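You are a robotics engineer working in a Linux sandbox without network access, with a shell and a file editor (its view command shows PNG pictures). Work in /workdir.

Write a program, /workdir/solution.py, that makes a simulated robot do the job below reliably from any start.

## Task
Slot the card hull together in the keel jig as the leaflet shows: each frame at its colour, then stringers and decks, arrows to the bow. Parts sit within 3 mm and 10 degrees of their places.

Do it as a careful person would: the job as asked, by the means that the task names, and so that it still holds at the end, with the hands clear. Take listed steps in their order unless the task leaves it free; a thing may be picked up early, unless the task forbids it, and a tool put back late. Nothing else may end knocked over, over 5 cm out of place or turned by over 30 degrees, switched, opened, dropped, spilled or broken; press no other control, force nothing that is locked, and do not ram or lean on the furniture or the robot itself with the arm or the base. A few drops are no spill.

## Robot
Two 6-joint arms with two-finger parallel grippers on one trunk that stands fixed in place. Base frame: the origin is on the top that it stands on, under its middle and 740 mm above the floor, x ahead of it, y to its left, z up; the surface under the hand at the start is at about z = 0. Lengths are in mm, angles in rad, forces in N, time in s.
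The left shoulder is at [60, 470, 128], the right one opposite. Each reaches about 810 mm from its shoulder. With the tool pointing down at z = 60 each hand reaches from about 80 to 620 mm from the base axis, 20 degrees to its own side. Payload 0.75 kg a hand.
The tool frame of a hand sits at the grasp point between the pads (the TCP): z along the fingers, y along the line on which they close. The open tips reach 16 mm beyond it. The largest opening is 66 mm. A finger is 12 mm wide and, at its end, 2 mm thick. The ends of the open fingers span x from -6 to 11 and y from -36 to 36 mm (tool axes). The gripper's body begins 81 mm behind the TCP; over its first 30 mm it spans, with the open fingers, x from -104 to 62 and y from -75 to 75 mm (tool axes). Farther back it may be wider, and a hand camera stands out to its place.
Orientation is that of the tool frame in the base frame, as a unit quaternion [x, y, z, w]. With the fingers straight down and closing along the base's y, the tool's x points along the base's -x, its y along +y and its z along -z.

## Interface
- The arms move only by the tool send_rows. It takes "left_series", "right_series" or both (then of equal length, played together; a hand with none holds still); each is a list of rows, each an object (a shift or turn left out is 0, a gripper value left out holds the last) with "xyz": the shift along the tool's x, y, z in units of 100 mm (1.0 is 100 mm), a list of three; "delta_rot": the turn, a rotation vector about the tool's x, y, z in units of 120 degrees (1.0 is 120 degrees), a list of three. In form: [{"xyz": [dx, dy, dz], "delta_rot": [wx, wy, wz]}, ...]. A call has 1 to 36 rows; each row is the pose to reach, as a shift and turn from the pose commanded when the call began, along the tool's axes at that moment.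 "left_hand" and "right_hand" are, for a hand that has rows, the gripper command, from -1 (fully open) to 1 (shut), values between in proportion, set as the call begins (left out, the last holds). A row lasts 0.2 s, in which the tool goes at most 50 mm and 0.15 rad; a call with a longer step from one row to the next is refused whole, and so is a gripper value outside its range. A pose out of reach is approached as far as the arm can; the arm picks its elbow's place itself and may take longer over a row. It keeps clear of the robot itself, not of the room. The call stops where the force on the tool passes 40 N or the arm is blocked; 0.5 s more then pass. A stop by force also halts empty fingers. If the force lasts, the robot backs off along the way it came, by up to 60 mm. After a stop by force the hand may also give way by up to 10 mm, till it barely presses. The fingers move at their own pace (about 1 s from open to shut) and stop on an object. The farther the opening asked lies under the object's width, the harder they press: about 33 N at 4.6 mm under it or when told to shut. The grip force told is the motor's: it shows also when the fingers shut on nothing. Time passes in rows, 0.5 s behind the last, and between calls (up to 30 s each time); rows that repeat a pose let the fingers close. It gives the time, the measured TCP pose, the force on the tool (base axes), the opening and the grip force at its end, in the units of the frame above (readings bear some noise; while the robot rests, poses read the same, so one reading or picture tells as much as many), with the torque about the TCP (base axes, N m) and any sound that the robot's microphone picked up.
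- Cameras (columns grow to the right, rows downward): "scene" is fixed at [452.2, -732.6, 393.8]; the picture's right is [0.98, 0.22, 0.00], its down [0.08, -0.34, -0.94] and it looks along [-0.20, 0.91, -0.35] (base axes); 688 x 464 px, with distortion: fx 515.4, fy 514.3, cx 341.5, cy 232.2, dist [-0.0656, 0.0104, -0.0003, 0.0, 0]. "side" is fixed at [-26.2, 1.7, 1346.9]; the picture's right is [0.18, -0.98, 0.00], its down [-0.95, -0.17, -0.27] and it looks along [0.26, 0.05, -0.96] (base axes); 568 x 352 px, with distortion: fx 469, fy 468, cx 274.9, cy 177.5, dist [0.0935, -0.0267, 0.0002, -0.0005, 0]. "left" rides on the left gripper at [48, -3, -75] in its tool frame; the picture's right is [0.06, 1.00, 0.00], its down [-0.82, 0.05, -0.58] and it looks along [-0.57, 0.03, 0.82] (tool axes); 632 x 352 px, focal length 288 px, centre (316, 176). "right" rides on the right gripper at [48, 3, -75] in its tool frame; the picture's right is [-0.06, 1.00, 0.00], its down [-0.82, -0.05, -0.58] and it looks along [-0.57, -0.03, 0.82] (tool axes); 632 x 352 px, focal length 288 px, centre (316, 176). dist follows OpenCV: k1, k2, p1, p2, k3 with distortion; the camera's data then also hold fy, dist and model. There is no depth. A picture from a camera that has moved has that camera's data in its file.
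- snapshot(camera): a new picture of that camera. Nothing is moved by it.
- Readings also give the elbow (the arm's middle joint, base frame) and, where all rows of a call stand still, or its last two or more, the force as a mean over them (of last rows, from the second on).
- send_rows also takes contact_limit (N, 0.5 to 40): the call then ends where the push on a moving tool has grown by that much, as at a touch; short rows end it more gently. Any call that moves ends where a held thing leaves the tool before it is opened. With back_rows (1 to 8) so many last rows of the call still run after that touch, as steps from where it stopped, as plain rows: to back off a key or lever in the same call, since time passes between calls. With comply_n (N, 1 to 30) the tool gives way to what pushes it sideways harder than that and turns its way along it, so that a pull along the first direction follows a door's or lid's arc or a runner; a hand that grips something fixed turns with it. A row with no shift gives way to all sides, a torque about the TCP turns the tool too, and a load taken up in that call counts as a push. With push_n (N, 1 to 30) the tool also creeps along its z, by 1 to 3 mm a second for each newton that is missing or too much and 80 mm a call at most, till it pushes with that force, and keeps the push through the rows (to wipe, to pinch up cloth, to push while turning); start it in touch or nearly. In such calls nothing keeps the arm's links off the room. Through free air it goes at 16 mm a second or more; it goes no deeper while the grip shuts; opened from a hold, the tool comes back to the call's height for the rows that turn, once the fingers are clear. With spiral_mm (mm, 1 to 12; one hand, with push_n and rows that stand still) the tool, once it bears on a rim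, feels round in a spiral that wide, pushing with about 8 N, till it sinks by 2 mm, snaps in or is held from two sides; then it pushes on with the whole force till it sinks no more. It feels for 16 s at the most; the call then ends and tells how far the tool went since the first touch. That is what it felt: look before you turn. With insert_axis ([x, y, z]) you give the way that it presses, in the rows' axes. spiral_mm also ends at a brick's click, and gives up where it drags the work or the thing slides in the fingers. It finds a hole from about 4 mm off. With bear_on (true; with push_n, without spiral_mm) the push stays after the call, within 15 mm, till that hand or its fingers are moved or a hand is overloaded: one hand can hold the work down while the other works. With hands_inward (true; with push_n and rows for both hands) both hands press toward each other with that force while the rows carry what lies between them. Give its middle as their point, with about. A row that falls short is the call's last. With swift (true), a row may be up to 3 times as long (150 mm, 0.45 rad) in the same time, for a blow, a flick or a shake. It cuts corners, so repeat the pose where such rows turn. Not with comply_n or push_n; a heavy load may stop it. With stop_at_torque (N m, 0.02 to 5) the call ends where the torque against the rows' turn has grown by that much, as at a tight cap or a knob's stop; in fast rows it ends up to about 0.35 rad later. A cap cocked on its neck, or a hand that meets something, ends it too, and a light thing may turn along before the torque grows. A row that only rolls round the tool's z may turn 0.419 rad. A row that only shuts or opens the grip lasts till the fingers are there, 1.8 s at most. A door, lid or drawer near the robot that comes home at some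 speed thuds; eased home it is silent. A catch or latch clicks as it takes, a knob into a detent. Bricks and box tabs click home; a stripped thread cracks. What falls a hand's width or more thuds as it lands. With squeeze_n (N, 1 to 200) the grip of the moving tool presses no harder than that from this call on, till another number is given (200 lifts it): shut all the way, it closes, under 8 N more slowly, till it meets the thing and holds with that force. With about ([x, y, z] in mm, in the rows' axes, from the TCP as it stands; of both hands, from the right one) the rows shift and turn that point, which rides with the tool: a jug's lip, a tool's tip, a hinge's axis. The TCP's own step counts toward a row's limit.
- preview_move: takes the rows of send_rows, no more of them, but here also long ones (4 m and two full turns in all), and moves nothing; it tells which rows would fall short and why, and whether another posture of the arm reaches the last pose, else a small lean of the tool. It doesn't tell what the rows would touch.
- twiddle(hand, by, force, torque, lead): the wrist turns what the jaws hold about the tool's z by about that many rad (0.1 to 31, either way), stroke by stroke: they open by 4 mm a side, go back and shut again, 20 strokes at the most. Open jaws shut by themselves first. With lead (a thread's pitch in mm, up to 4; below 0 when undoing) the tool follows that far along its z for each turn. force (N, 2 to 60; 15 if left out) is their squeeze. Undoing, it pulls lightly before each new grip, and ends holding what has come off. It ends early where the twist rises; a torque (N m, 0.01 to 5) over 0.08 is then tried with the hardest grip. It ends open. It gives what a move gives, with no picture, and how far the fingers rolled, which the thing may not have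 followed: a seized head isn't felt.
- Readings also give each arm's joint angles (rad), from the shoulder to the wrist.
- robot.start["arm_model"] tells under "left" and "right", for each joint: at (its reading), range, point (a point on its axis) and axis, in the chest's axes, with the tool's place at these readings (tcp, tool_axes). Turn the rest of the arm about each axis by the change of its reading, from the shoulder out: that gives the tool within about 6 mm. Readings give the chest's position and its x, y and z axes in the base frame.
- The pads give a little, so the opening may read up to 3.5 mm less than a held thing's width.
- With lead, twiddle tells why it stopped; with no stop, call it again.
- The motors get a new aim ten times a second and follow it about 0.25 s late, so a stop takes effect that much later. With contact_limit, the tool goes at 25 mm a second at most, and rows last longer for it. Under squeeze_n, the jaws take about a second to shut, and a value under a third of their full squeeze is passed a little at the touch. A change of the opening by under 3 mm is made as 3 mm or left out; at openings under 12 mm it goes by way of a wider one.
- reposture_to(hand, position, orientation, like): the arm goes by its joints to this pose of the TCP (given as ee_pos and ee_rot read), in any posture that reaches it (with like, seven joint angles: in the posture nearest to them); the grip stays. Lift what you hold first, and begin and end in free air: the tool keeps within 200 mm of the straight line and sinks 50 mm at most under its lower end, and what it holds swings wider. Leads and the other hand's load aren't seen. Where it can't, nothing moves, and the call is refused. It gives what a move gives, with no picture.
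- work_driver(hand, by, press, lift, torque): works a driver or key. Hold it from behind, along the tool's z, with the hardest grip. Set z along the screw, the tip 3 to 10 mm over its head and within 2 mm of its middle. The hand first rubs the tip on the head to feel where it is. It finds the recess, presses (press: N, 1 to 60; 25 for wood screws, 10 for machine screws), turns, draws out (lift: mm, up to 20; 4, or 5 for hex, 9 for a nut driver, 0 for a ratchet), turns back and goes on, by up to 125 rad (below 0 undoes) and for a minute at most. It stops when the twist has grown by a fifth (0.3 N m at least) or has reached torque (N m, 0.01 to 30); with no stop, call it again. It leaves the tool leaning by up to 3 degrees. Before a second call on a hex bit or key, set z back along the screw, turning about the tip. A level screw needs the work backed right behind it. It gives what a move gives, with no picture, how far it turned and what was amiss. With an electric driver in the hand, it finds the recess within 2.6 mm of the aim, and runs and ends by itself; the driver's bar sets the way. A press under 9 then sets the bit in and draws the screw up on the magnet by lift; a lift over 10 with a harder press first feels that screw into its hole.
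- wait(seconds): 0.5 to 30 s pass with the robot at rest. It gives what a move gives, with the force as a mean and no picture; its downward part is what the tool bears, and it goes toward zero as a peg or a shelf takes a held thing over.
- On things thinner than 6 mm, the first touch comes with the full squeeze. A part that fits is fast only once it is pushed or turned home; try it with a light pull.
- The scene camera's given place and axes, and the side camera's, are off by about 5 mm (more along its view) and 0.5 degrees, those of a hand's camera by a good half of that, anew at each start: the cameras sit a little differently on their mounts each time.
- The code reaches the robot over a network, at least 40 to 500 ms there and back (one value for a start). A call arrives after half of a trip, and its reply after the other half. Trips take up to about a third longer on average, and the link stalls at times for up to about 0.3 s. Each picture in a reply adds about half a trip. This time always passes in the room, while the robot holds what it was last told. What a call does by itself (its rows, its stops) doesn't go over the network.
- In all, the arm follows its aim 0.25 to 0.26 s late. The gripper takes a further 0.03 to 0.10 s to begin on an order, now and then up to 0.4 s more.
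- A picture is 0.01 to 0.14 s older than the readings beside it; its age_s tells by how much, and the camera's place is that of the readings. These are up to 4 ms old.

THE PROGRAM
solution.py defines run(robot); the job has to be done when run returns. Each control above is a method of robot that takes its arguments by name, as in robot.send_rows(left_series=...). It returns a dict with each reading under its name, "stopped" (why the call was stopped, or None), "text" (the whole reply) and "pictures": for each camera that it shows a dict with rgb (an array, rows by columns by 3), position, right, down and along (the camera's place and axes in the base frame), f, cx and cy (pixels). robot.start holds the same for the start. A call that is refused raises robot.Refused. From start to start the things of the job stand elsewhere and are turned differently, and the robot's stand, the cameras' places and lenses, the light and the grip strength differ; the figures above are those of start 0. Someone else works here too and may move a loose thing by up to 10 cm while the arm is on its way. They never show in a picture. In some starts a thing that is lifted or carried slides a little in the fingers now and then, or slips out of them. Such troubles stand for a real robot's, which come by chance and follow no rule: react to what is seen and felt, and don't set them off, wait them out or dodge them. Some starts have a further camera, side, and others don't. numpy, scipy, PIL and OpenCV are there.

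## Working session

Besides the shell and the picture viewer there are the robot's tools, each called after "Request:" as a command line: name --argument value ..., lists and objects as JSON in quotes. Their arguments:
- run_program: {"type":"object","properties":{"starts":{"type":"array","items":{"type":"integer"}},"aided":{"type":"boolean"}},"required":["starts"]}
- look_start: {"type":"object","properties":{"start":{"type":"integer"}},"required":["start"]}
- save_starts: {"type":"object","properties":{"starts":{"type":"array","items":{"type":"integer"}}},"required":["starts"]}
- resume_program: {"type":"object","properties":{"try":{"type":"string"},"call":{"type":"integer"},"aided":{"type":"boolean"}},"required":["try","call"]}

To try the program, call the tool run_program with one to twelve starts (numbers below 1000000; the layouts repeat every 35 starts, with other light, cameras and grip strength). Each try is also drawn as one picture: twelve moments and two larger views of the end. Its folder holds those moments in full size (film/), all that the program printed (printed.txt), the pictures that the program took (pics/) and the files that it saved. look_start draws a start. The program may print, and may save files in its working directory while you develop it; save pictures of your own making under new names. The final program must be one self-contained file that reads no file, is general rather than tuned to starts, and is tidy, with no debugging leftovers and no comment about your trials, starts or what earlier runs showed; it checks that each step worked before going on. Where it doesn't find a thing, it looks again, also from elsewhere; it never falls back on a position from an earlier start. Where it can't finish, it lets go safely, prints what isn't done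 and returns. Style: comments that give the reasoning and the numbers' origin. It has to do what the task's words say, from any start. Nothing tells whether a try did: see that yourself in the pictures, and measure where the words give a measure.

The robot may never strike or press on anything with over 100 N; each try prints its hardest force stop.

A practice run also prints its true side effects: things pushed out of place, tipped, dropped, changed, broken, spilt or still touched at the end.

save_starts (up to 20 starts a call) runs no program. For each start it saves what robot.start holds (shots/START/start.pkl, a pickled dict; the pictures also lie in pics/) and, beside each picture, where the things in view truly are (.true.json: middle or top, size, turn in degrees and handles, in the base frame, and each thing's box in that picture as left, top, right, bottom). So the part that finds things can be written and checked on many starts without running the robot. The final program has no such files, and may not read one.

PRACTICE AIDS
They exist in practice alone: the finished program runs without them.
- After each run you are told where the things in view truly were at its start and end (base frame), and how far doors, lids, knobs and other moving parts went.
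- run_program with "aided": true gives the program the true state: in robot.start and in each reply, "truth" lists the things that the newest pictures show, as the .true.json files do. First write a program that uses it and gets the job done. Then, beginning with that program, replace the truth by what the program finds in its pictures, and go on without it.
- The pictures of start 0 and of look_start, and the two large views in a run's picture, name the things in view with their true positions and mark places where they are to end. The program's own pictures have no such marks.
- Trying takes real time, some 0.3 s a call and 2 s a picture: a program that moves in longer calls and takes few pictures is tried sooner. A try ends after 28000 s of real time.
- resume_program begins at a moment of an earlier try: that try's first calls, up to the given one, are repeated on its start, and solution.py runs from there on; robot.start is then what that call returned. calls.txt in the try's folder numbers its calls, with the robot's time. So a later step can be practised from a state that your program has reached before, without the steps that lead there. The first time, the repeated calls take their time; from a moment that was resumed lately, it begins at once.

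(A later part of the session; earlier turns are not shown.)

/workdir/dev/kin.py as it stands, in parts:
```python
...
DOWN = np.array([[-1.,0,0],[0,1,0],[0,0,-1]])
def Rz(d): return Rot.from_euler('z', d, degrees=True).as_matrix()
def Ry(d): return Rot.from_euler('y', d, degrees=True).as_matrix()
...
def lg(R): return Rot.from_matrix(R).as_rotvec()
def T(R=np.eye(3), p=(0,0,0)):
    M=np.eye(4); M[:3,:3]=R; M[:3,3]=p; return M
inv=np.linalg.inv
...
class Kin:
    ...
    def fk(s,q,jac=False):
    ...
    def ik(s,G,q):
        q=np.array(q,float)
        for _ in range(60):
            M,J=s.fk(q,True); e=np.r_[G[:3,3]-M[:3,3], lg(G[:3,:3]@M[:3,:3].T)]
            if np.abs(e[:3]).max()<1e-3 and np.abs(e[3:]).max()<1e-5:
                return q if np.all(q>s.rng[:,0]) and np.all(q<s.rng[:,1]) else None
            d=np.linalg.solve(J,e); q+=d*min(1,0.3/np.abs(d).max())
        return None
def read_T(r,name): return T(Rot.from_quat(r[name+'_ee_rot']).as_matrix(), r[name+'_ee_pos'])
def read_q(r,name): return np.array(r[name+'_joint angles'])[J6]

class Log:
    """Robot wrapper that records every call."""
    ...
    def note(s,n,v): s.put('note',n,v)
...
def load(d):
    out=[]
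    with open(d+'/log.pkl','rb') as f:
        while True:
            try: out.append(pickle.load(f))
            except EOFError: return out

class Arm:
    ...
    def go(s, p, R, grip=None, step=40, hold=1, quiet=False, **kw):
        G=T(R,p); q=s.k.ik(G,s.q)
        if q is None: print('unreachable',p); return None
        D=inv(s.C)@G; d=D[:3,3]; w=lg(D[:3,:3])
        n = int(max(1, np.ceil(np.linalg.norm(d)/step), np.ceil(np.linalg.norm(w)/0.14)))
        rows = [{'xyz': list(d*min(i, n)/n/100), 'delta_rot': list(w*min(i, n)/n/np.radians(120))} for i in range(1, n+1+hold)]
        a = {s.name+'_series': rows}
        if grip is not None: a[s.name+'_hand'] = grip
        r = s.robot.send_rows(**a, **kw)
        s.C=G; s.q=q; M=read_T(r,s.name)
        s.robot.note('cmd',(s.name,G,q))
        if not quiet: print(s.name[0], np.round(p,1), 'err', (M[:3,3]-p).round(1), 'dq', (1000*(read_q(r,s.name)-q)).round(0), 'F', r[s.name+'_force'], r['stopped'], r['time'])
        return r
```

View /workdir/v/a.png

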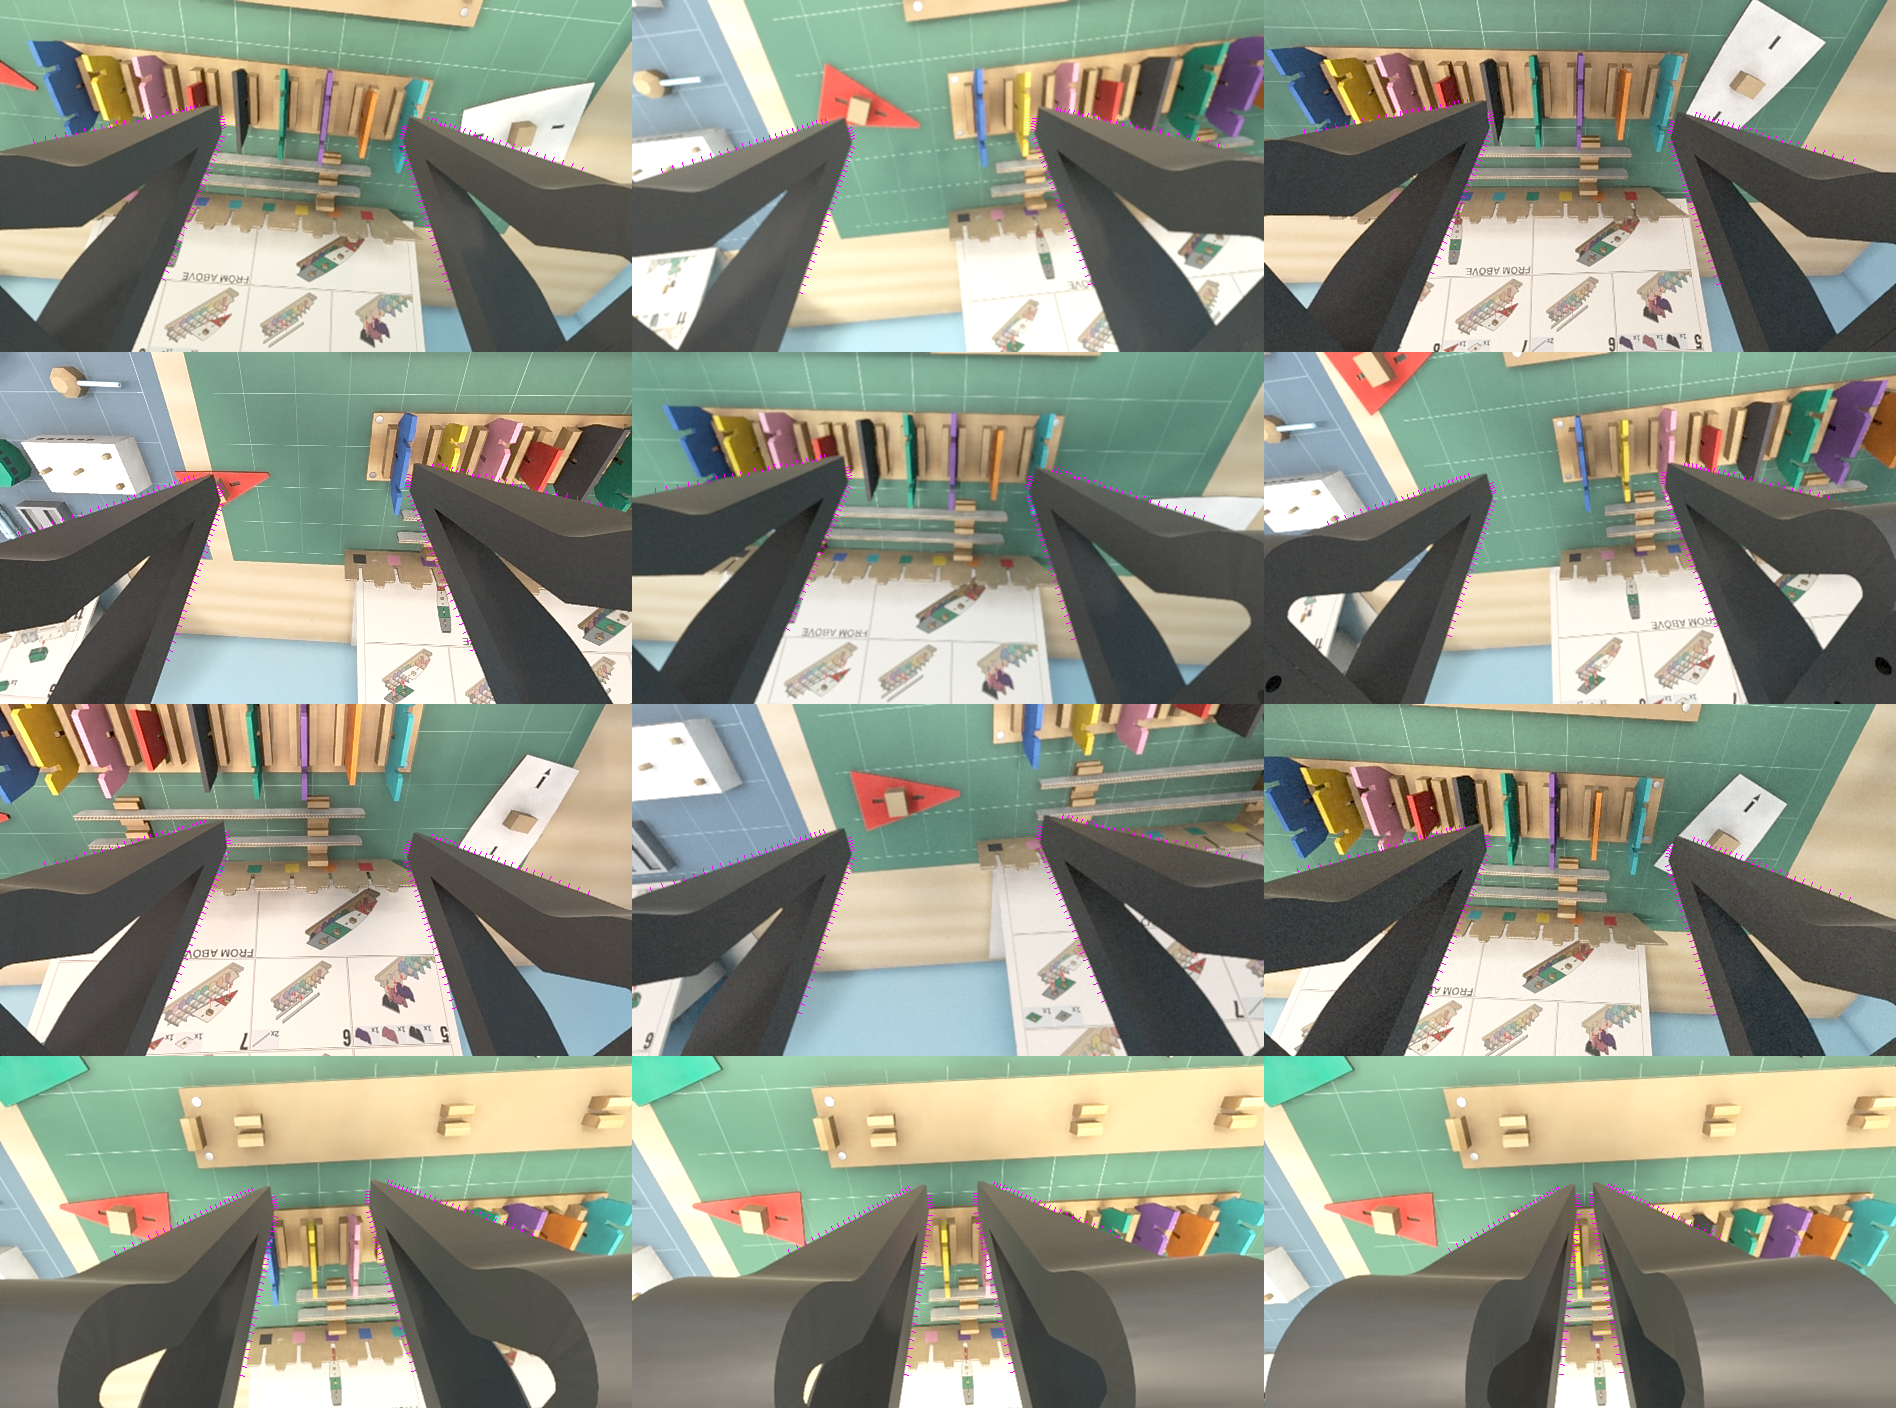

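```bash
cd /workdir
cd dev; cat > t2.py <<'E'
from kin import *
np.set_printoptions(suppress=True,linewidth=200,precision=2)
import sys
for d in ('003_start0','004_start13'):
  try: L=load('../runs/'+d)
  except Exception as e: print(e); continue
  st=L[0][2]; K={c:Kin(st,c) for c in('left','right')}; prev={c:read_q(st,c) for c in K}; last=None
  for n,k,r in L:
    if n=='send_rows': last=r
    if n=='note' and k=='cmd':
        c,G,q=r; qr=read_q(last,c); qf=K[c].ik(read_T(last,c),qr)
        F,J=K[c].fk(qr,True)
        print(c[0],qr.round(1),'mv',(1000*(qr-prev[c])).round(0),'e',(1000*(qf-q)).round(0),'fk',(1000*(qf-qr)).round(0),J[2].round(0)[1:5]); prev[c]=qr
E
python t2.py | cut -c1-220 | head -120
```

```text
[Errno 2] No such file or directory: '../runs/003_start0/log.pkl'
r [ 0.4 -0.5  2.   0.   1.6  0.4] mv [-286. -675.  681.    7.  -21. -282.] e [-4. 12. -9.  6. -8.  0.] fk [-2. -1.  0.  2. -0. -0.] [-215. -301.    1.   -1.]
l [ 1.  -0.1  1.8  0.   1.5  1. ] mv [ 121. -348.  640.   -2. -290.  121.] e [ 1. 15. -8. -2.  8.  2.] fk [-1. -0.  1. -2. -0.  0.] [-320. -295.   -0.    3.]
l [ 1.2  0.2  1.4 -0.   1.5  1.2] mv [ 225.  318. -412.   -3.   77.  225.] e [  3. -16.  13.  -5.  -1.   3.] fk [ 1. -1.  0. -1. -1.  2.] [-420. -300.   -1.   -0.]
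l [ 1.3  0.2  1.6 -0.   1.3  1.3] mv [  68.   16.  229.    0. -253.   70.] e [  1. -12. -11.  -6.  13.   3.] fk [-0.  0. -1. -2.  0.  0.] [-415. -291.   -1.   -2.]
l [ 1.  -0.2  2.3 -0.   1.   1. ] mv [-260. -414.  689.    0. -255. -259.] e [ 6. 10. -5. -4.  5.  8.] fk [-1.  0. -0. -0. -0. -1.] [-256. -255.   -1.    2.]
l [ 1.1 -0.1  2.2 -0.   1.   1.1] mv [  78.  131. -117.    0.  -26.   76.] e [ -0. -17.  11.  -4.   5.  -0.] fk [-1.  0.  0. -0.  0. -0.] [-296. -255.   -1.   -0.]
l [ 1.3  0.3  1.7 -0.   1.1  1.3] mv [ 133.  356. -488.    0.  130.  136.] e [ -1. -16.   9.  -5.   1.   1.] fk [ 0. -1.  1. -1. -1. -1.] [-418. -274.   -1.   -1.]
l [ 1.3  0.8  0.9 -0.   1.5  1.3] mv [  75.  455. -767.    0.  316.   71.] e [ -1.   0. -10.  -6.  10.   0.] fk [-0.  0.  0. -3. -0.  1.] [-546. -298.   -1.    0.]
l [1.1 0.7 0.9 0.4 1.8 1.1] mv [-232.  -54.  -36.  387.  320. -188.] e [  6.  42. -13.  -8.   5.   9.] fk [-1. -0.  1.  1. -2. -0.] [-493. -255.   73.   43.]
l [0.8 0.1 1.8 0.3 1.6 0.8] mv [-260. -612.  911.  -65. -210. -353.] e [ 2. 20. -9.  1.  5.  3.] fk [-1.  1.  0.  1. -0. -2.] [-309. -225.   59.   63.]
l [0.9 0.6 0.8 0.3 1.9 1. ] mv [   45.   518. -1000.   -31.   374.   168.] e [ -0. -11.  14.  -1.  -5.  -6.] fk [-0.  1. -2. -0.  1. -0.] [-472. -253.   52.   39.]
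l [0.7 0.3 1.5 0.2 1.6 0.6] mv [-209. -281.  733.  -70. -360. -314.] e [-0. 27. -6.  3.  3. -2.] fk [-1. -0. -1.  1. -0.  0.] [-380. -229.   41.   60.]
l [0.9 0.7 0.9 0.3 1.8 0.9] mv [ 220.  374. -672.   58.  206.  282.] e [ 1. -7.  1.  0.  1.  0.] fk [ 0.  0.  1.  1. -1. -1.] [-496. -258.   53.   40.]
l [0.7 0.3 1.5 0.  1.3 0.7] mv [-217. -369.  661. -271. -475. -251.] e [ 6. 30. -5.  6.  4.  2.] fk [-0.  1. -0.  1.  1.  1.] [-435. -282.    1.    6.]
l [0.8 0.5 1.2 0.  1.4 0.8] mv [ 149.  201. -368.   -3.  135.  152.] e [ -2. -12.  14.   1.  -9.  -2.] fk [-0. -2.  2. -0. -4.  1.] [-501. -299.    0.   -1.]
l [0.9 0.9 0.5 0.  1.7 0.9] mv [  97.  340. -619.   -2.  279.   98.] e [  0.   0. -14.  -2.  10.  -2.] fk [ 1. -1.  3. -1. -2. -1.] [-564. -297.   -0.   -1.]
l [ 0.7  0.2  1.9 -0.3  0.9  0.9] mv [-232. -670. 1314. -283. -873.  -70.] e [ 2. 25. -9. 12.  4. -3.] fk [-0.  1. -1.  2.  1. -1.] [-431. -314.  -37.  -41.]
l [ 0.9  0.4  1.6 -0.3  1.   1. ] mv [ 168.  178. -307.  -22.  149.  146.] e [-2. -8.  2.  5.  3. -3.] fk [ 1.  1. -1. -3.  0.  2.] [-491. -326.  -47.  -38.]
l [ 1.   0.7  1.1 -0.3  1.2  1.1] mv [ 124.  283. -473.   -2.  220.   63.] e [-2. -8.  8. -0. -1. -2.] fk [ 0. -0.  0. -1. -1.  1.] [-564. -334.  -56.  -33.]
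l [ 0.6 -0.   2.   0.   1.2 -0.2] mv [ -428.  -677.   939.   316.   -67. -1297.] e [ 0. 16. -2. 10. -5. -4.] fk [-1. -1. -1.  1. -1. -1.] [-324. -270.    2.    2.]
l [ 0.6 -0.   2.   0.   1.2 -1. ] mv [  19.   -2.   -9.   -2.    7. -754.] e [-5.  0.  8.  7.  1.  4.] fk [ 1.  1. -1. -1.  1.  2.] [-326. -273.    1.    2.]
l [ 0.4 -0.   2.2  0.4  0.9 -1.4] mv [-185.  -14.  183.  414. -254. -443.] e [ 4. 14. -2.  6.  3. -3.] fk [ 1.  1. -1. -1. -1.  1.] [-322. -273.   54.   -6.]
l [ 0.5  0.2  1.6  0.   1.2 -1. ] mv [ 157.  285. -558. -414.  342.  407.] e [ -2. -17.  19.   7. -11.  -2.] fk [ 0. -0.  1. -1. -2.  2.] [-419. -287.    1.   -2.]
l [ 0.6  0.4  1.4  0.   1.3 -0.9] mv [  96.  137. -212.   -4.   73.   97.] e [ -6. -16.  16.   5.  -8.  -4.] fk [-0.  1. -0.  2.  2.  1.] [-462. -293.    1.   -2.]
l [ 0.8 -0.3  2.3  0.   1.2 -0.8] mv [ 171. -708.  885.   -3. -173.  172.] e [-4.  9. -9.  2. -4. -3.] fk [-1.  1.  1.  1.  0. -1.] [-237. -276.    0.   -1.]
l [ 0.9 -0.2  2.3  0.   1.  -0.7] mv [  56.  101.   37.    0. -153.   57.] e [ -1. -14. -12.   0.   6.   1.] fk [ 1.  2. -2. -0.  1.  1.] [-252. -259.    0.   -4.]
l [ 1.1  0.2  1.9 -0.   1.1 -0.4] mv [ 265.  377. -438.   -3.   73.  264.] e [  4. -23.  19.  -4.  -6.   5.] fk [ 0. -0.  1. -1. -1.  1.] [-372. -266.   -0.   -2.]
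l [ 0.4 -0.2  2.2 -0.1  1.4 -0.6] mv [-708. -400.  295. -140.  333. -150.] e [-2. 15. -5. 12. -8. -7.] fk [-1.  1. -2.  1.  1. -0.] [-221. -235.  -26.   44.]
l [ 0.2 -0.2  2.3  0.1  1.3  0.2] mv [-192.   68.   50.  215.  -96.  785.] e [ -3. -16.  -5.   9.   5. -12.] fk [-2. -1.  2.  0. -1. -1.] [-221. -215.   12.   48.]
l [1.3 0.  1.9 0.2 1.3 1.2] mv [1030.  212. -382.  178.    9.  993.] e [ -2. -15.   5. -10.   2.   4.] fk [ 1.  0.  0. -1.  0.  1.] [-340. -269.   45.   17.]
l [1.3 0.2 1.8 0.1 1.4 0.5] mv [  71.  150.  -50. -117.   40. -677.] e [  2. -11.   7.  -5.  -4.  12.] fk [-0. -1.  1.  1. -1. -2.] [-343. -229.   23.   44.]
l [ 0.4 -0.5  2.   0.   1.6  0.4] mv [-900. -674.  227. -123.  241.  -77.] e [-8.  6. 13. 11. -4. -4.] fk [-1.  0. -0.  2.  1. -1.] [-209. -297.    2.    3.]
r [0.7 0.1 1.9 0.2 1.4 0.6] mv [ 221.  545. -171.  156. -160.  179.] e [-0. -6. 10. -1. -5. -3.] fk [-0. -0. -1. -1.  1. -1.] [-320. -241.   30.   42.]
r [ 0.8  0.2  1.9 -0.   1.4 -0. ] mv [ 102.   99.   21. -168.  -84. -635.] e [ -0. -11.  -9.  -1.   4.   6.] fk [-0. -1.  1. -0.  0. -1.] [-327. -219.   -1.   49.]
r [ 1.  -0.2  2.2  0.2  1.3  1. ] mv [ 263. -379.  296.  227.  -16.  969.] e [  9.   9.  -3. -10.  -3.   7.] fk [ 1.  0.  0. -2.  1.  1.] [-245. -251.   39.   30.]
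r [ 1.1 -0.1  2.2  0.1  1.3  0.3] mv [ 100.  121.    0. -134.  -35. -637.] e [ -2. -12.  -3.  -4.   0.  11.] fk [-0.  0.  1.  1.  1. -1.] [-248. -217.   14.   46.]
r [ 1.2  0.1  1.7 -0.   1.3  1.2] mv [  63.  169. -432.  -91.   25.  874.] e [ -1. -13.  13.  -6.  -6.   3.] fk [ 0. -0.  0. -0. -2. -0.] [-374. -292.   -1.   -1.]
r [ 1.2  0.2  1.9 -0.   1.1  1.2] mv [  22.   80.  162.    0. -253.   24.] e [ -3. -17.   1.  -7.  -1.   2.] fk [ 1. -0. -0. -1. -1. -0.] [-374. -269.   -1.   -3.]
r [ 1.1  0.1  2.  -0.   1.1 -0.5] mv [ -125.   -73.   103.    -5.     0. -1696.] e [  5.  24. -12. -10.   2.  10.] fk [ 0.  0. -1. -0. -0. -0.] [-342. -259.   -2.    3.]
r [ 0.9  0.3  1.6 -0.   1.3 -0.7] mv [-222.  180. -382.    1.  186. -225.] e [ 3. -4.  3. -9. -1.  6.] fk [-0.  1. -1. -0.  1.  0.] [-421. -286.   -2.   -0.]
r [ 0.7  0.2  1.9  0.3  0.8 -1. ] mv [-117.  -47.  288.  348. -431. -325.] e [  5.  25. -11. -12.   4.  16.] fk [-1.  0. -1. -1.  1.  3.] [-420. -298.   42.  -32.]
r [ 0.8  0.6  1.1 -0.   1.5 -0.8] mv [  49.  375. -829. -341.  643.  252.] e [-3. -9. -2. -2.  7. -5.] fk [ 0. -1.  1. -1. -1.  0.] [-516. -299.   -0.   -1.]
r [ 0.9  0.5  1.4 -0.3  1.1  1. ] mv [ 103. -119.  322. -303. -386. 1797.] e [-4. 23. -6.  2. -1. -2.] fk [ 1. -1.  3. -1. -2. -1.] [-515. -326.  -51.  -33.]
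r [ 1.   0.7  1.  -0.3  1.3  1.1] mv [  84.  180. -354.    0.  173.   32.] e [-3. -8. -2.  0.  6. -4.] fk [-1.  0.  0.  1. -1. -0.] [-565. -336.  -57.  -34.]
r [0.9 0.7 0.9 0.3 1.8 0.9] mv [-102.    5. -103.  569.  497. -145.] e [  1.  -8.   4. -10.  -6.   6.] fk [ 1.  0. -1. -1. -0.  2.] [-488. -258.   51.   41.]
r [ 1.2  0.3  1.2 -0.   1.6  1.2] mv [ 329. -312.  290. -271. -169.  302.] e [ 2. 30. -6. -8. -3.  2.] fk [-1.  1. -1. -0. -0.  0.] [-453. -296.   -1.    4.]
r [ 1.2  0.3  1.2 -0.   1.6  1.2] mv [ 0. -2.  0. -2.  2.  0.] e [  3.  28.  -5. -10.  -3.   1.] fk [-0.  1.  1. -0. -3. -1.] [-452. -296.   -2.    4.]
r [ 1.2  0.3  1.2 -0.   1.6  1.2] mv [ 0. -2.  7.  0. -6.  0.] e [  4.  25.   3. -10.  -8.   2.] fk [ 1. -0.  1. -0. -1. -0.] [-452. -296.   -2.    4.]
r [ 1.2  0.3  1.2 -0.   1.6  1.2] mv [ 1. -1.  2.  0.  0.  0.] e [  4.  24.   2. -10.  -7.   2.] fk [-0.  0. -1. -0. -0.  0.] [-452. -296.   -2.    4.]
r [ 1.2  0.3  1.2 -0.   1.6  1.2] mv [-1.  0. -2. -1.  2.  0.] e [  6.  22.   6. -10.  -6.   4.] fk [ 0. -1.  2.  0. -0. -1.] [-452. -296.   -2.    4.]
r [ 1.2  0.3  1.2 -0.   1.6  1.2] mv [0. 0. 0. 0. 2. 0.] e [  7.  20.   7. -10.  -5.   7.] fk [-0. -2.  1.  0. -1.  1.] [-451. -295.   -2.    5.]
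r [ 1.2  0.3  1.2 -0.   1.6  1.2] mv [-2.  0. -2.  0.  2. -2.] e [  7.  18.   6. -10.  -3.   7.] fk [-0. -1.  0.  0. -0.  1.] [-451. -295.   -2.    5.]
r [ 1.2  0.3  1.2 -0.   1.6  1.2] mv [-2.  0. -3.  0.  1. -2.] e [  8.  19.   3. -12.  -1.   8.] fk [ 0.  0. -2. -2.  2.  1.] [-452. -296.   -2.    4.]
r [ 1.2  0.3  1.2 -0.   1.6  1.2] mv [-3. -2. -4.  0.  0. -3.] e [  8.  16.   3. -12.  -0.   6.] fk [-1.  2. -2. -1.  4. -2.] [-452. -297.   -2.    3.]
r [ 1.2  0.3  1.2 -0.   1.6  1.2] mv [-4.  0. -5.  0.  4. -5.] e [  9.  12.   5. -13.  -0.   7.] fk [ 0.  1.  0. -2.  1.  0.] [-452. -297.   -2.    3.]
r [ 1.2  0.3  1.2 -0.   1.6  1.2] mv [-5.  0. -4.  0.  1. -4.] e [  8.   8.   6. -11.  -1.   8.] fk [-0. -0.  2. -1.  0.  1.] [-453. -298.   -2.    2.]
r [ 1.2  0.3  1.2 -0.   1.6  1.2] mv [0. 0. 0. 0. 0. 0.] e [  6.  10.   1. -11.   1.   6.] fk [-0.  1. -1. -1.  2.  1.] [-453. -298.   -2.    2.]
r [ 1.2  0.3  1.2 -0.   1.6  1.2] mv [ 0.  0. -1.  0.  0.  0.] e [  5.  12.  -2. -11.   3.   2.] fk [ 1.  1. -2. -1.  3. -0.] [-453. -298.   -2.    2.]
r [ 1.2  0.3  1.2 -0.   1.6  1.2] mv [0. 0. 0. 0. 0. 0.] e [  3.  12.  -2. -13.   1.   1.] fk [ 1. -1.  1. -2.  0.  0.] [-453. -298.   -2.    2.]
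r [ 1.2  0.3  1.2 -0.   1.6  1.2] mv [3. 0. 0. 0. 0. 2.] e [  4.  13.  -4. -13.   1.   1.] fk [ 1. -1.  1. -2. -0.  1.] [-453. -298.   -2.    2.]
r [ 1.2  0.3  1.2 -0.   1.6  1.2] mv [6. 0. 1. 0. 0. 5.] e [  4.  16.  -7. -13.   1.   2.] fk [-0. -1.  1. -2. -1.  1.] [-453. -298.   -2.    2.]
r [ 1.2  0.3  1.2 -0.   1.6  1.2] mv [1. 0. 4. 0. 0. 4.] e [  3.  19.  -8. -12.   4.   1.] fk [ 1. -0. -0. -1.  0. -1.] [-452. -297.   -2.    3.]
r [ 1.2  0.3  1.2 -0.   1.6  1.2] mv [ 6.  0.  2.  0. -1.  5.] e [  3.  20.  -9. -12.   3.   1.] fk [-0. -2.  1. -1. -1. -1.] [-452. -297.   -2.    3.]
r [ 1.2  0.3  1.2 -0.   1.6  1.2] mv [ 3. -2.  1.  0.  0.  2.] e [  2.  24. -13. -13.   6.   0.] fk [ 0.  1. -0. -2.  0.  0.] [-452. -297.   -2.    3.]
r [ 1.2  0.3  1.2 -0.   1.6  1.2] mv [ 5.  0.  7.  0. -2.  5.] e [  3.  27. -12. -12.   7.   1.] fk [-0.  1. -2. -1.  2. -0.] [-451. -296.   -2.    4.]
r [ 1.2  0.3  1.2 -0.   1.6  1.2] mv [5. 0. 4. 0. 0. 5.] e [  4.  28. -11. -12.   5.   2.] fk [-0. -0. -1. -1. -2.  0.] [-450. -295.   -2.    5.]
r [ 1.2  0.3  1.2 -0.   1.6  1.2] mv [ 0. -2.  0.  0.  0.  0.] e [  3.  24.  -6. -12.   3.   1.] fk [ 0.  1. -1. -1. -1.  0.] [-450. -295.   -2.    5.]
r [ 1.2  0.3  1.2 -0.   1.6  1.2] mv [2. 0. 0. 0. 0. 2.] e [  4.  19.  -1. -12.   3.   2.] fk [-0.  1. -1. -1. -0. -0.] [-450. -295.   -2.    5.]
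r [ 1.2  0.3  1.2 -0.   1.6  1.2] mv [2. 0. 0. 0. 0. 1.] e [  5.  16.   4. -12.   1.   3.] fk [-1.  1. -2. -1. -0.  0.] [-450. -295.   -2.    5.]
r [ 1.2  0.3  1.2 -0.   1.6  1.2] mv [ 0.  0. -2.  0.  0.  0.] e [  4.  13.   8. -12.   0.   2.] fk [-1.  1. -1. -1.  1.  0.] [-450. -296.   -2.    4.]
r [ 1.2  0.3  1.2 -0.   1.6  1.2] mv [ 0.  0. -9.  0.  0.  0.] e [  3.   6.  10. -11.  -3.   1.] fk [-0.  1. -1. -0.  1.  1.] [-452. -298.   -2.    2.]
r [ 1.2  0.3  1.2 -0.   1.6  1.2] mv [  2.   0. -10.   0.   5.   2.] e [  3.  -3.  12. -10.  -4.   0.] fk [-1. -1.  0.  0. -1. -0.] [-453. -299.   -2.    1.]
r [ 1.2  0.3  1.2 -0.   1.6  1.2] mv [  1.   0. -12.   0.   2.   2.] e [  3.  -9.  10. -12.  -4.   1.] fk [ 0.  1. -1. -1.  1.  0.] [-455. -301.   -2.   -1.]
r [ 1.2  0.3  1.2 -0.   1.6  1.2] mv [0. 0. 0. 0. 2. 0.] e [  5.  -5.   3. -13.   1.   2.] fk [ 1.  2. -3. -2.  2.  1.] [-454. -300.   -2.   -0.]
r [ 1.2  0.3  1.2 -0.   1.6  1.2] mv [0. 0. 0. 0. 0. 0.] e [  6.  -1.  -3. -13.   3.   3.] fk [ 1.  2. -3. -2.  2.  1.] [-454. -300.   -2.   -0.]
r [ 1.2  0.3  1.2 -0.   1.6  1.2] mv [0. 2. 0. 0. 0. 0.] e [  7.   3.  -7. -13.   5.   4.] fk [ 1. -0. -2. -2.  2.  1.] [-455. -300.   -2.    0.]
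r [ 1.2  0.3  1.2 -0.   1.6  1.2] mv [0. 0. 2. 0. 0. 0.] e [  6.   6. -11. -11.   5.   4.] fk [ 0. -1. -2. -0.  1.  0.] [-454. -299.   -2.    1.]
r [ 1.2  0.3  1.2 -0.   1.6  1.2] mv [-1. -2.  8.  0. -2.  0.] e [  7.  13. -11. -11.   5.   5.] fk [ 0.  1.  1. -0. -1. -1.] [-453. -299.   -2.    1.]
r [ 1.2  0.3  1.2 -0.   1.6  1.2] mv [-2.  0. 12.  0. -5. -2.] e [  7.  21. -12. -12.   8.   5.] fk [ 1.  2. -1. -2.  3. -0.] [-452. -297.   -2.    3.]
r [ 1.2  0.3  1.2 -0.   1.6  1.2] mv [ 0.  0. 16.  0. -5.  0.] e [  8.  26.  -6. -13.   3.   6.] fk [-0.  0. -1. -2. -0. -1.] [-449. -295.   -2.    5.]
r [ 1.2  0.3  1.3 -0.   1.6  1.2] mv [-2. -7. 11.  0. -4. -2.] e [  7.  28.  -7. -11.   4.   5.] fk [-1.  2. -2. -1.  1. -1.] [-448. -295.   -2.    5.]
r [ 1.2  0.3  1.3 -0.   1.6  1.2] mv [-2. -7.  8.  0. -2. -1.] e [  8.  27.  -7. -13.   5.   8.] fk [ 1.  1. -0. -3.  1.  1.] [-446. -295.   -2.    5.]
r [ 1.2  0.3  1.3 -0.   1.6  1.2] mv [ 0. -3.  9.  0. -3.  0.] e [  8.  30.  -9. -11.   5.   9.] fk [-0.  0. -1. -1.  0.  0.] [-444. -295.   -2.    5.]
r [ 1.2  0.3  1.3 -0.   1.6  1.2] mv [-1. -5.  0.  0.  0.  0.] e [  8.  25.   0. -12.  -3.   8.] fk [ 0. -0.  1. -1. -1. -0.] [-444. -296.   -2.    4.]
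r [ 1.2  0.3  1.3 -0.   1.6  1.2] mv [0. 0. 0. 0. 5. 0.] e [  8.  24.   6. -12.  -3.   8.] fk [ 1. -0.  0. -1.  1. -0.] [-443. -295.   -2.    5.]
r [ 1.2  0.3  1.3 -0.   1.6  1.2] mv [ 0.  0. -3.  0.  9.  0.] e [  8.  25.   7. -12.   0.   8.] fk [ 0.  0. -2. -1.  2. -0.] [-442. -293.   -2.    7.]
r [ 1.2  0.3  1.3 -0.   1.6  1.2] mv [ 0. -2. -6.  0.  5.  0.] e [  8.  24.   9. -13.  -2.   8.] fk [ 1.  1. -1. -3.  1. -0.] [-442. -294.   -2.    6.]
r [ 1.2  0.3  1.3 -0.   1.6  1.2] mv [  1.   0. -14.   0.  14.   0.] e [  9.  23.   9. -13.  -1.   8.] fk [ 0.  2. -1. -3.  2.  0.] [-442. -294.   -2.    6.]
r [ 1.2  0.3  1.2 -0.   1.6  1.2] mv [  0.   0. -21.   0.  16.  -2.] e [  9.  22.   3. -13.  -0.   9.] fk [ 1.  1. -1. -3.  0.  2.] [-443. -295.   -2.    5.]
r [ 1.2  0.3  1.2 -0.   1.6  1.2] mv [  0.   0. -10.   0.  14.   0.] e [  8.  20.   8. -12.  -1.   7.] fk [-1.  0. -0. -2. -1.  1.] [-442. -294.   -2.    6.]
r [ 1.2  0.3  1.2 -0.   1.6  1.2] mv [ 0.  0.  0. -2.  0.  0.] e [  8.  21.  -1. -12.   7.   7.] fk [-1.  1. -2.  0.  1.  1.] [-442. -294.   -2.    6.]
r [ 1.2  0.3  1.2 -0.   1.6  1.2] mv [ 0. -2.  0.  0. -9.  0.] e [  9.  21.  -6. -13.   4.   8.] fk [ 0.  2. -0. -1. -0.  2.] [-444. -296.   -2.    4.]
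r [ 1.2  0.3  1.2 -0.   1.6  1.2] mv [-1.  0.  7.  0. -7.  0.] e [  8.  20.  -8. -12.   5.   8.] fk [ 1.  1. -2.  0.  1.  1.] [-444. -296.   -2.    4.]
r [ 1.2  0.3  1.2 -0.   1.6  1.2] mv [ 0.  0.  7.  0. -7.  2.] e [  8.  21.  -9. -13.   6.   8.] fk [ 1.  1. -2. -1.  2. -0.] [-444. -296.   -2.    4.]
r [ 1.2  0.3  1.2 -0.   1.6  1.2] mv [  0.   0.  14.   0. -12.   0.] e [  8.  20.  -9. -12.   5.   8.] fk [ 1.  0. -2.  0. -0. -0.] [-443. -296.   -2.    4.]
r [ 1.2  0.3  1.3 -0.   1.6  1.2] mv [  0.  -2.  12.   0. -18.   0.] e [  7.  21. -10. -12.   4.   7.] fk [-0.  2. -2.  1.  3. -1.] [-445. -298.   -2.    2.]
r [ 1.2  0.3  1.3 -0.   1.6  1.2] mv [ 0.  0.  9.  0. -8.  0.] e [  7.  20. -15. -11.   8.   7.] fk [-0.  1. -2.  2.  2. -1.] [-444. -297.   -2.    3.]
r [ 1.2  0.3  1.3 -0.   1.6  1.2] mv [  0.   0.  17.   0. -14.   0.] e [  8.  19. -10. -14.   6.   9.] fk [ 1.  0. -0. -2.  1.  0.] [-444. -297.   -2.    3.]
r [ 1.2  0.3  1.3 -0.   1.6  1.2] mv [  0.  -1.  11.   0. -13.   0.] e [  8.  17.  -9. -13.   4.   9.] fk [ 1. -1.  2. -0. -2.  0.] [-444. -297.   -2.    3.]
r [ 1.2  0.3  1.3 -0.   1.5  1.2] mv [  0.   0.  12.   0. -14.   0.] e [  7.  18. -13. -13.   7.   8.] fk [-0.  1. -1. -0.  2. -1.] [-444. -298.   -2.    2.]
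```

```bash
cd /workdir; cat > solution.py <<'E'
import sys; sys.path.insert(0,'/workdir/dev')
from kin import *
import time
np.set_printoptions(suppress=True, linewidth=200, precision=1)
def run(robot):
    robot=Log(robot); t0=time.time()
    H=('left','right'); K={h:Kin(robot.start,h) for h in H}; C={h:T(DOWN,robot.start[h+'_ee_pos']) for h in H}; Q={h:read_q(robot.start,h) for h in H}
    for h in H:
        r=robot.reposture_to(hand=h,position=list(C[h][:3,3]),orientation=[0,1,0,0]); print(r['text'])
    def play(qs,tag):
        a={}
        for h in H:
            D=[inv(C[h])@K[h].fk(q) for q in qs[h]]
            a[h+'_series']=[{'xyz':list(d[:3,3]/100),'delta_rot':list(lg(d[:3,:3])/np.radians(120))} for d in D]
            C[h]=K[h].fk(qs[h][-1]); Q[h]=qs[h][-1]
        r=robot.send_rows(**a)
        robot.note('e',(tag,{h:(Q[h],K[h].ik(read_T(r,h),Q[h]),read_q(r,h),r[h+'_force']) for h in H},r['time']))
        if r['stopped'] or 'reach' in r['text']: print(r['text'])
        return r
    for h in H: Q[h]=K[h].ik(C[h],Q[h])
    for p,R in [([250,250,150],DOWN),([250,150,150],DOWN),([380,200,150],Ry(-25)@DOWN),([450,250,150],Ry(-25)@DOWN),([330,330,150],Rz(-90)@DOWN),([220,300,130],Rz(-90)@Ry(-30)@DOWN),([180,250,130],DOWN),([230,140,130],Ry(-30)@DOWN),([430,150,150],Rz(-90)@Ry(-20)@DOWN)]:
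        S=np.diag([1,-1,1]); G={'left':T(R,p),'right':T(S@R@S,S@p)}
        g={h:K[h].ik(G[h],Q[h]) for h in H}
        if any(v is None for v in g.values()): print('no',p); continue
        play({h:[Q[h]+(g[h]-Q[h])*(1-np.cos(np.pi*i/24))/2 for i in range(1,25)] for h in H},'go')
        s=np.array([1,-1,1,1,-1,1]); A=np.array([10,35,20,20,15,15])/1000
        for k,n in ((1,3),(-1,3),(1,1),(-1,1),(1,6),(1.2,1),(1.3,1),(-1,6),(-1.2,1),(-1.3,1)):
            play({h:[Q[h]+(g[h]+k*s*A-Q[h])*i/n for i in range(1,n+1)] for h in H},(k,n))
        r=play({h:[Q[h]]*10 for h in H},'hold')
    print(r['text'], time.time()-t0)
    for h in H:
        r=robot.reposture_to(hand=h,position=list(C[h][:3,3]),orientation=list(Rot.from_matrix(C[h][:3,:3]).as_quat())); print(r['text'], C[h][:3,3])
    for k,n in ((1,6),(-1,6)):
        play({h:[Q[h]+(g[h]+k*s*A-Q[h])*i/n for i in range(1,n+1)] for h in H},(k,n))
E
```

```text
(no output)
```

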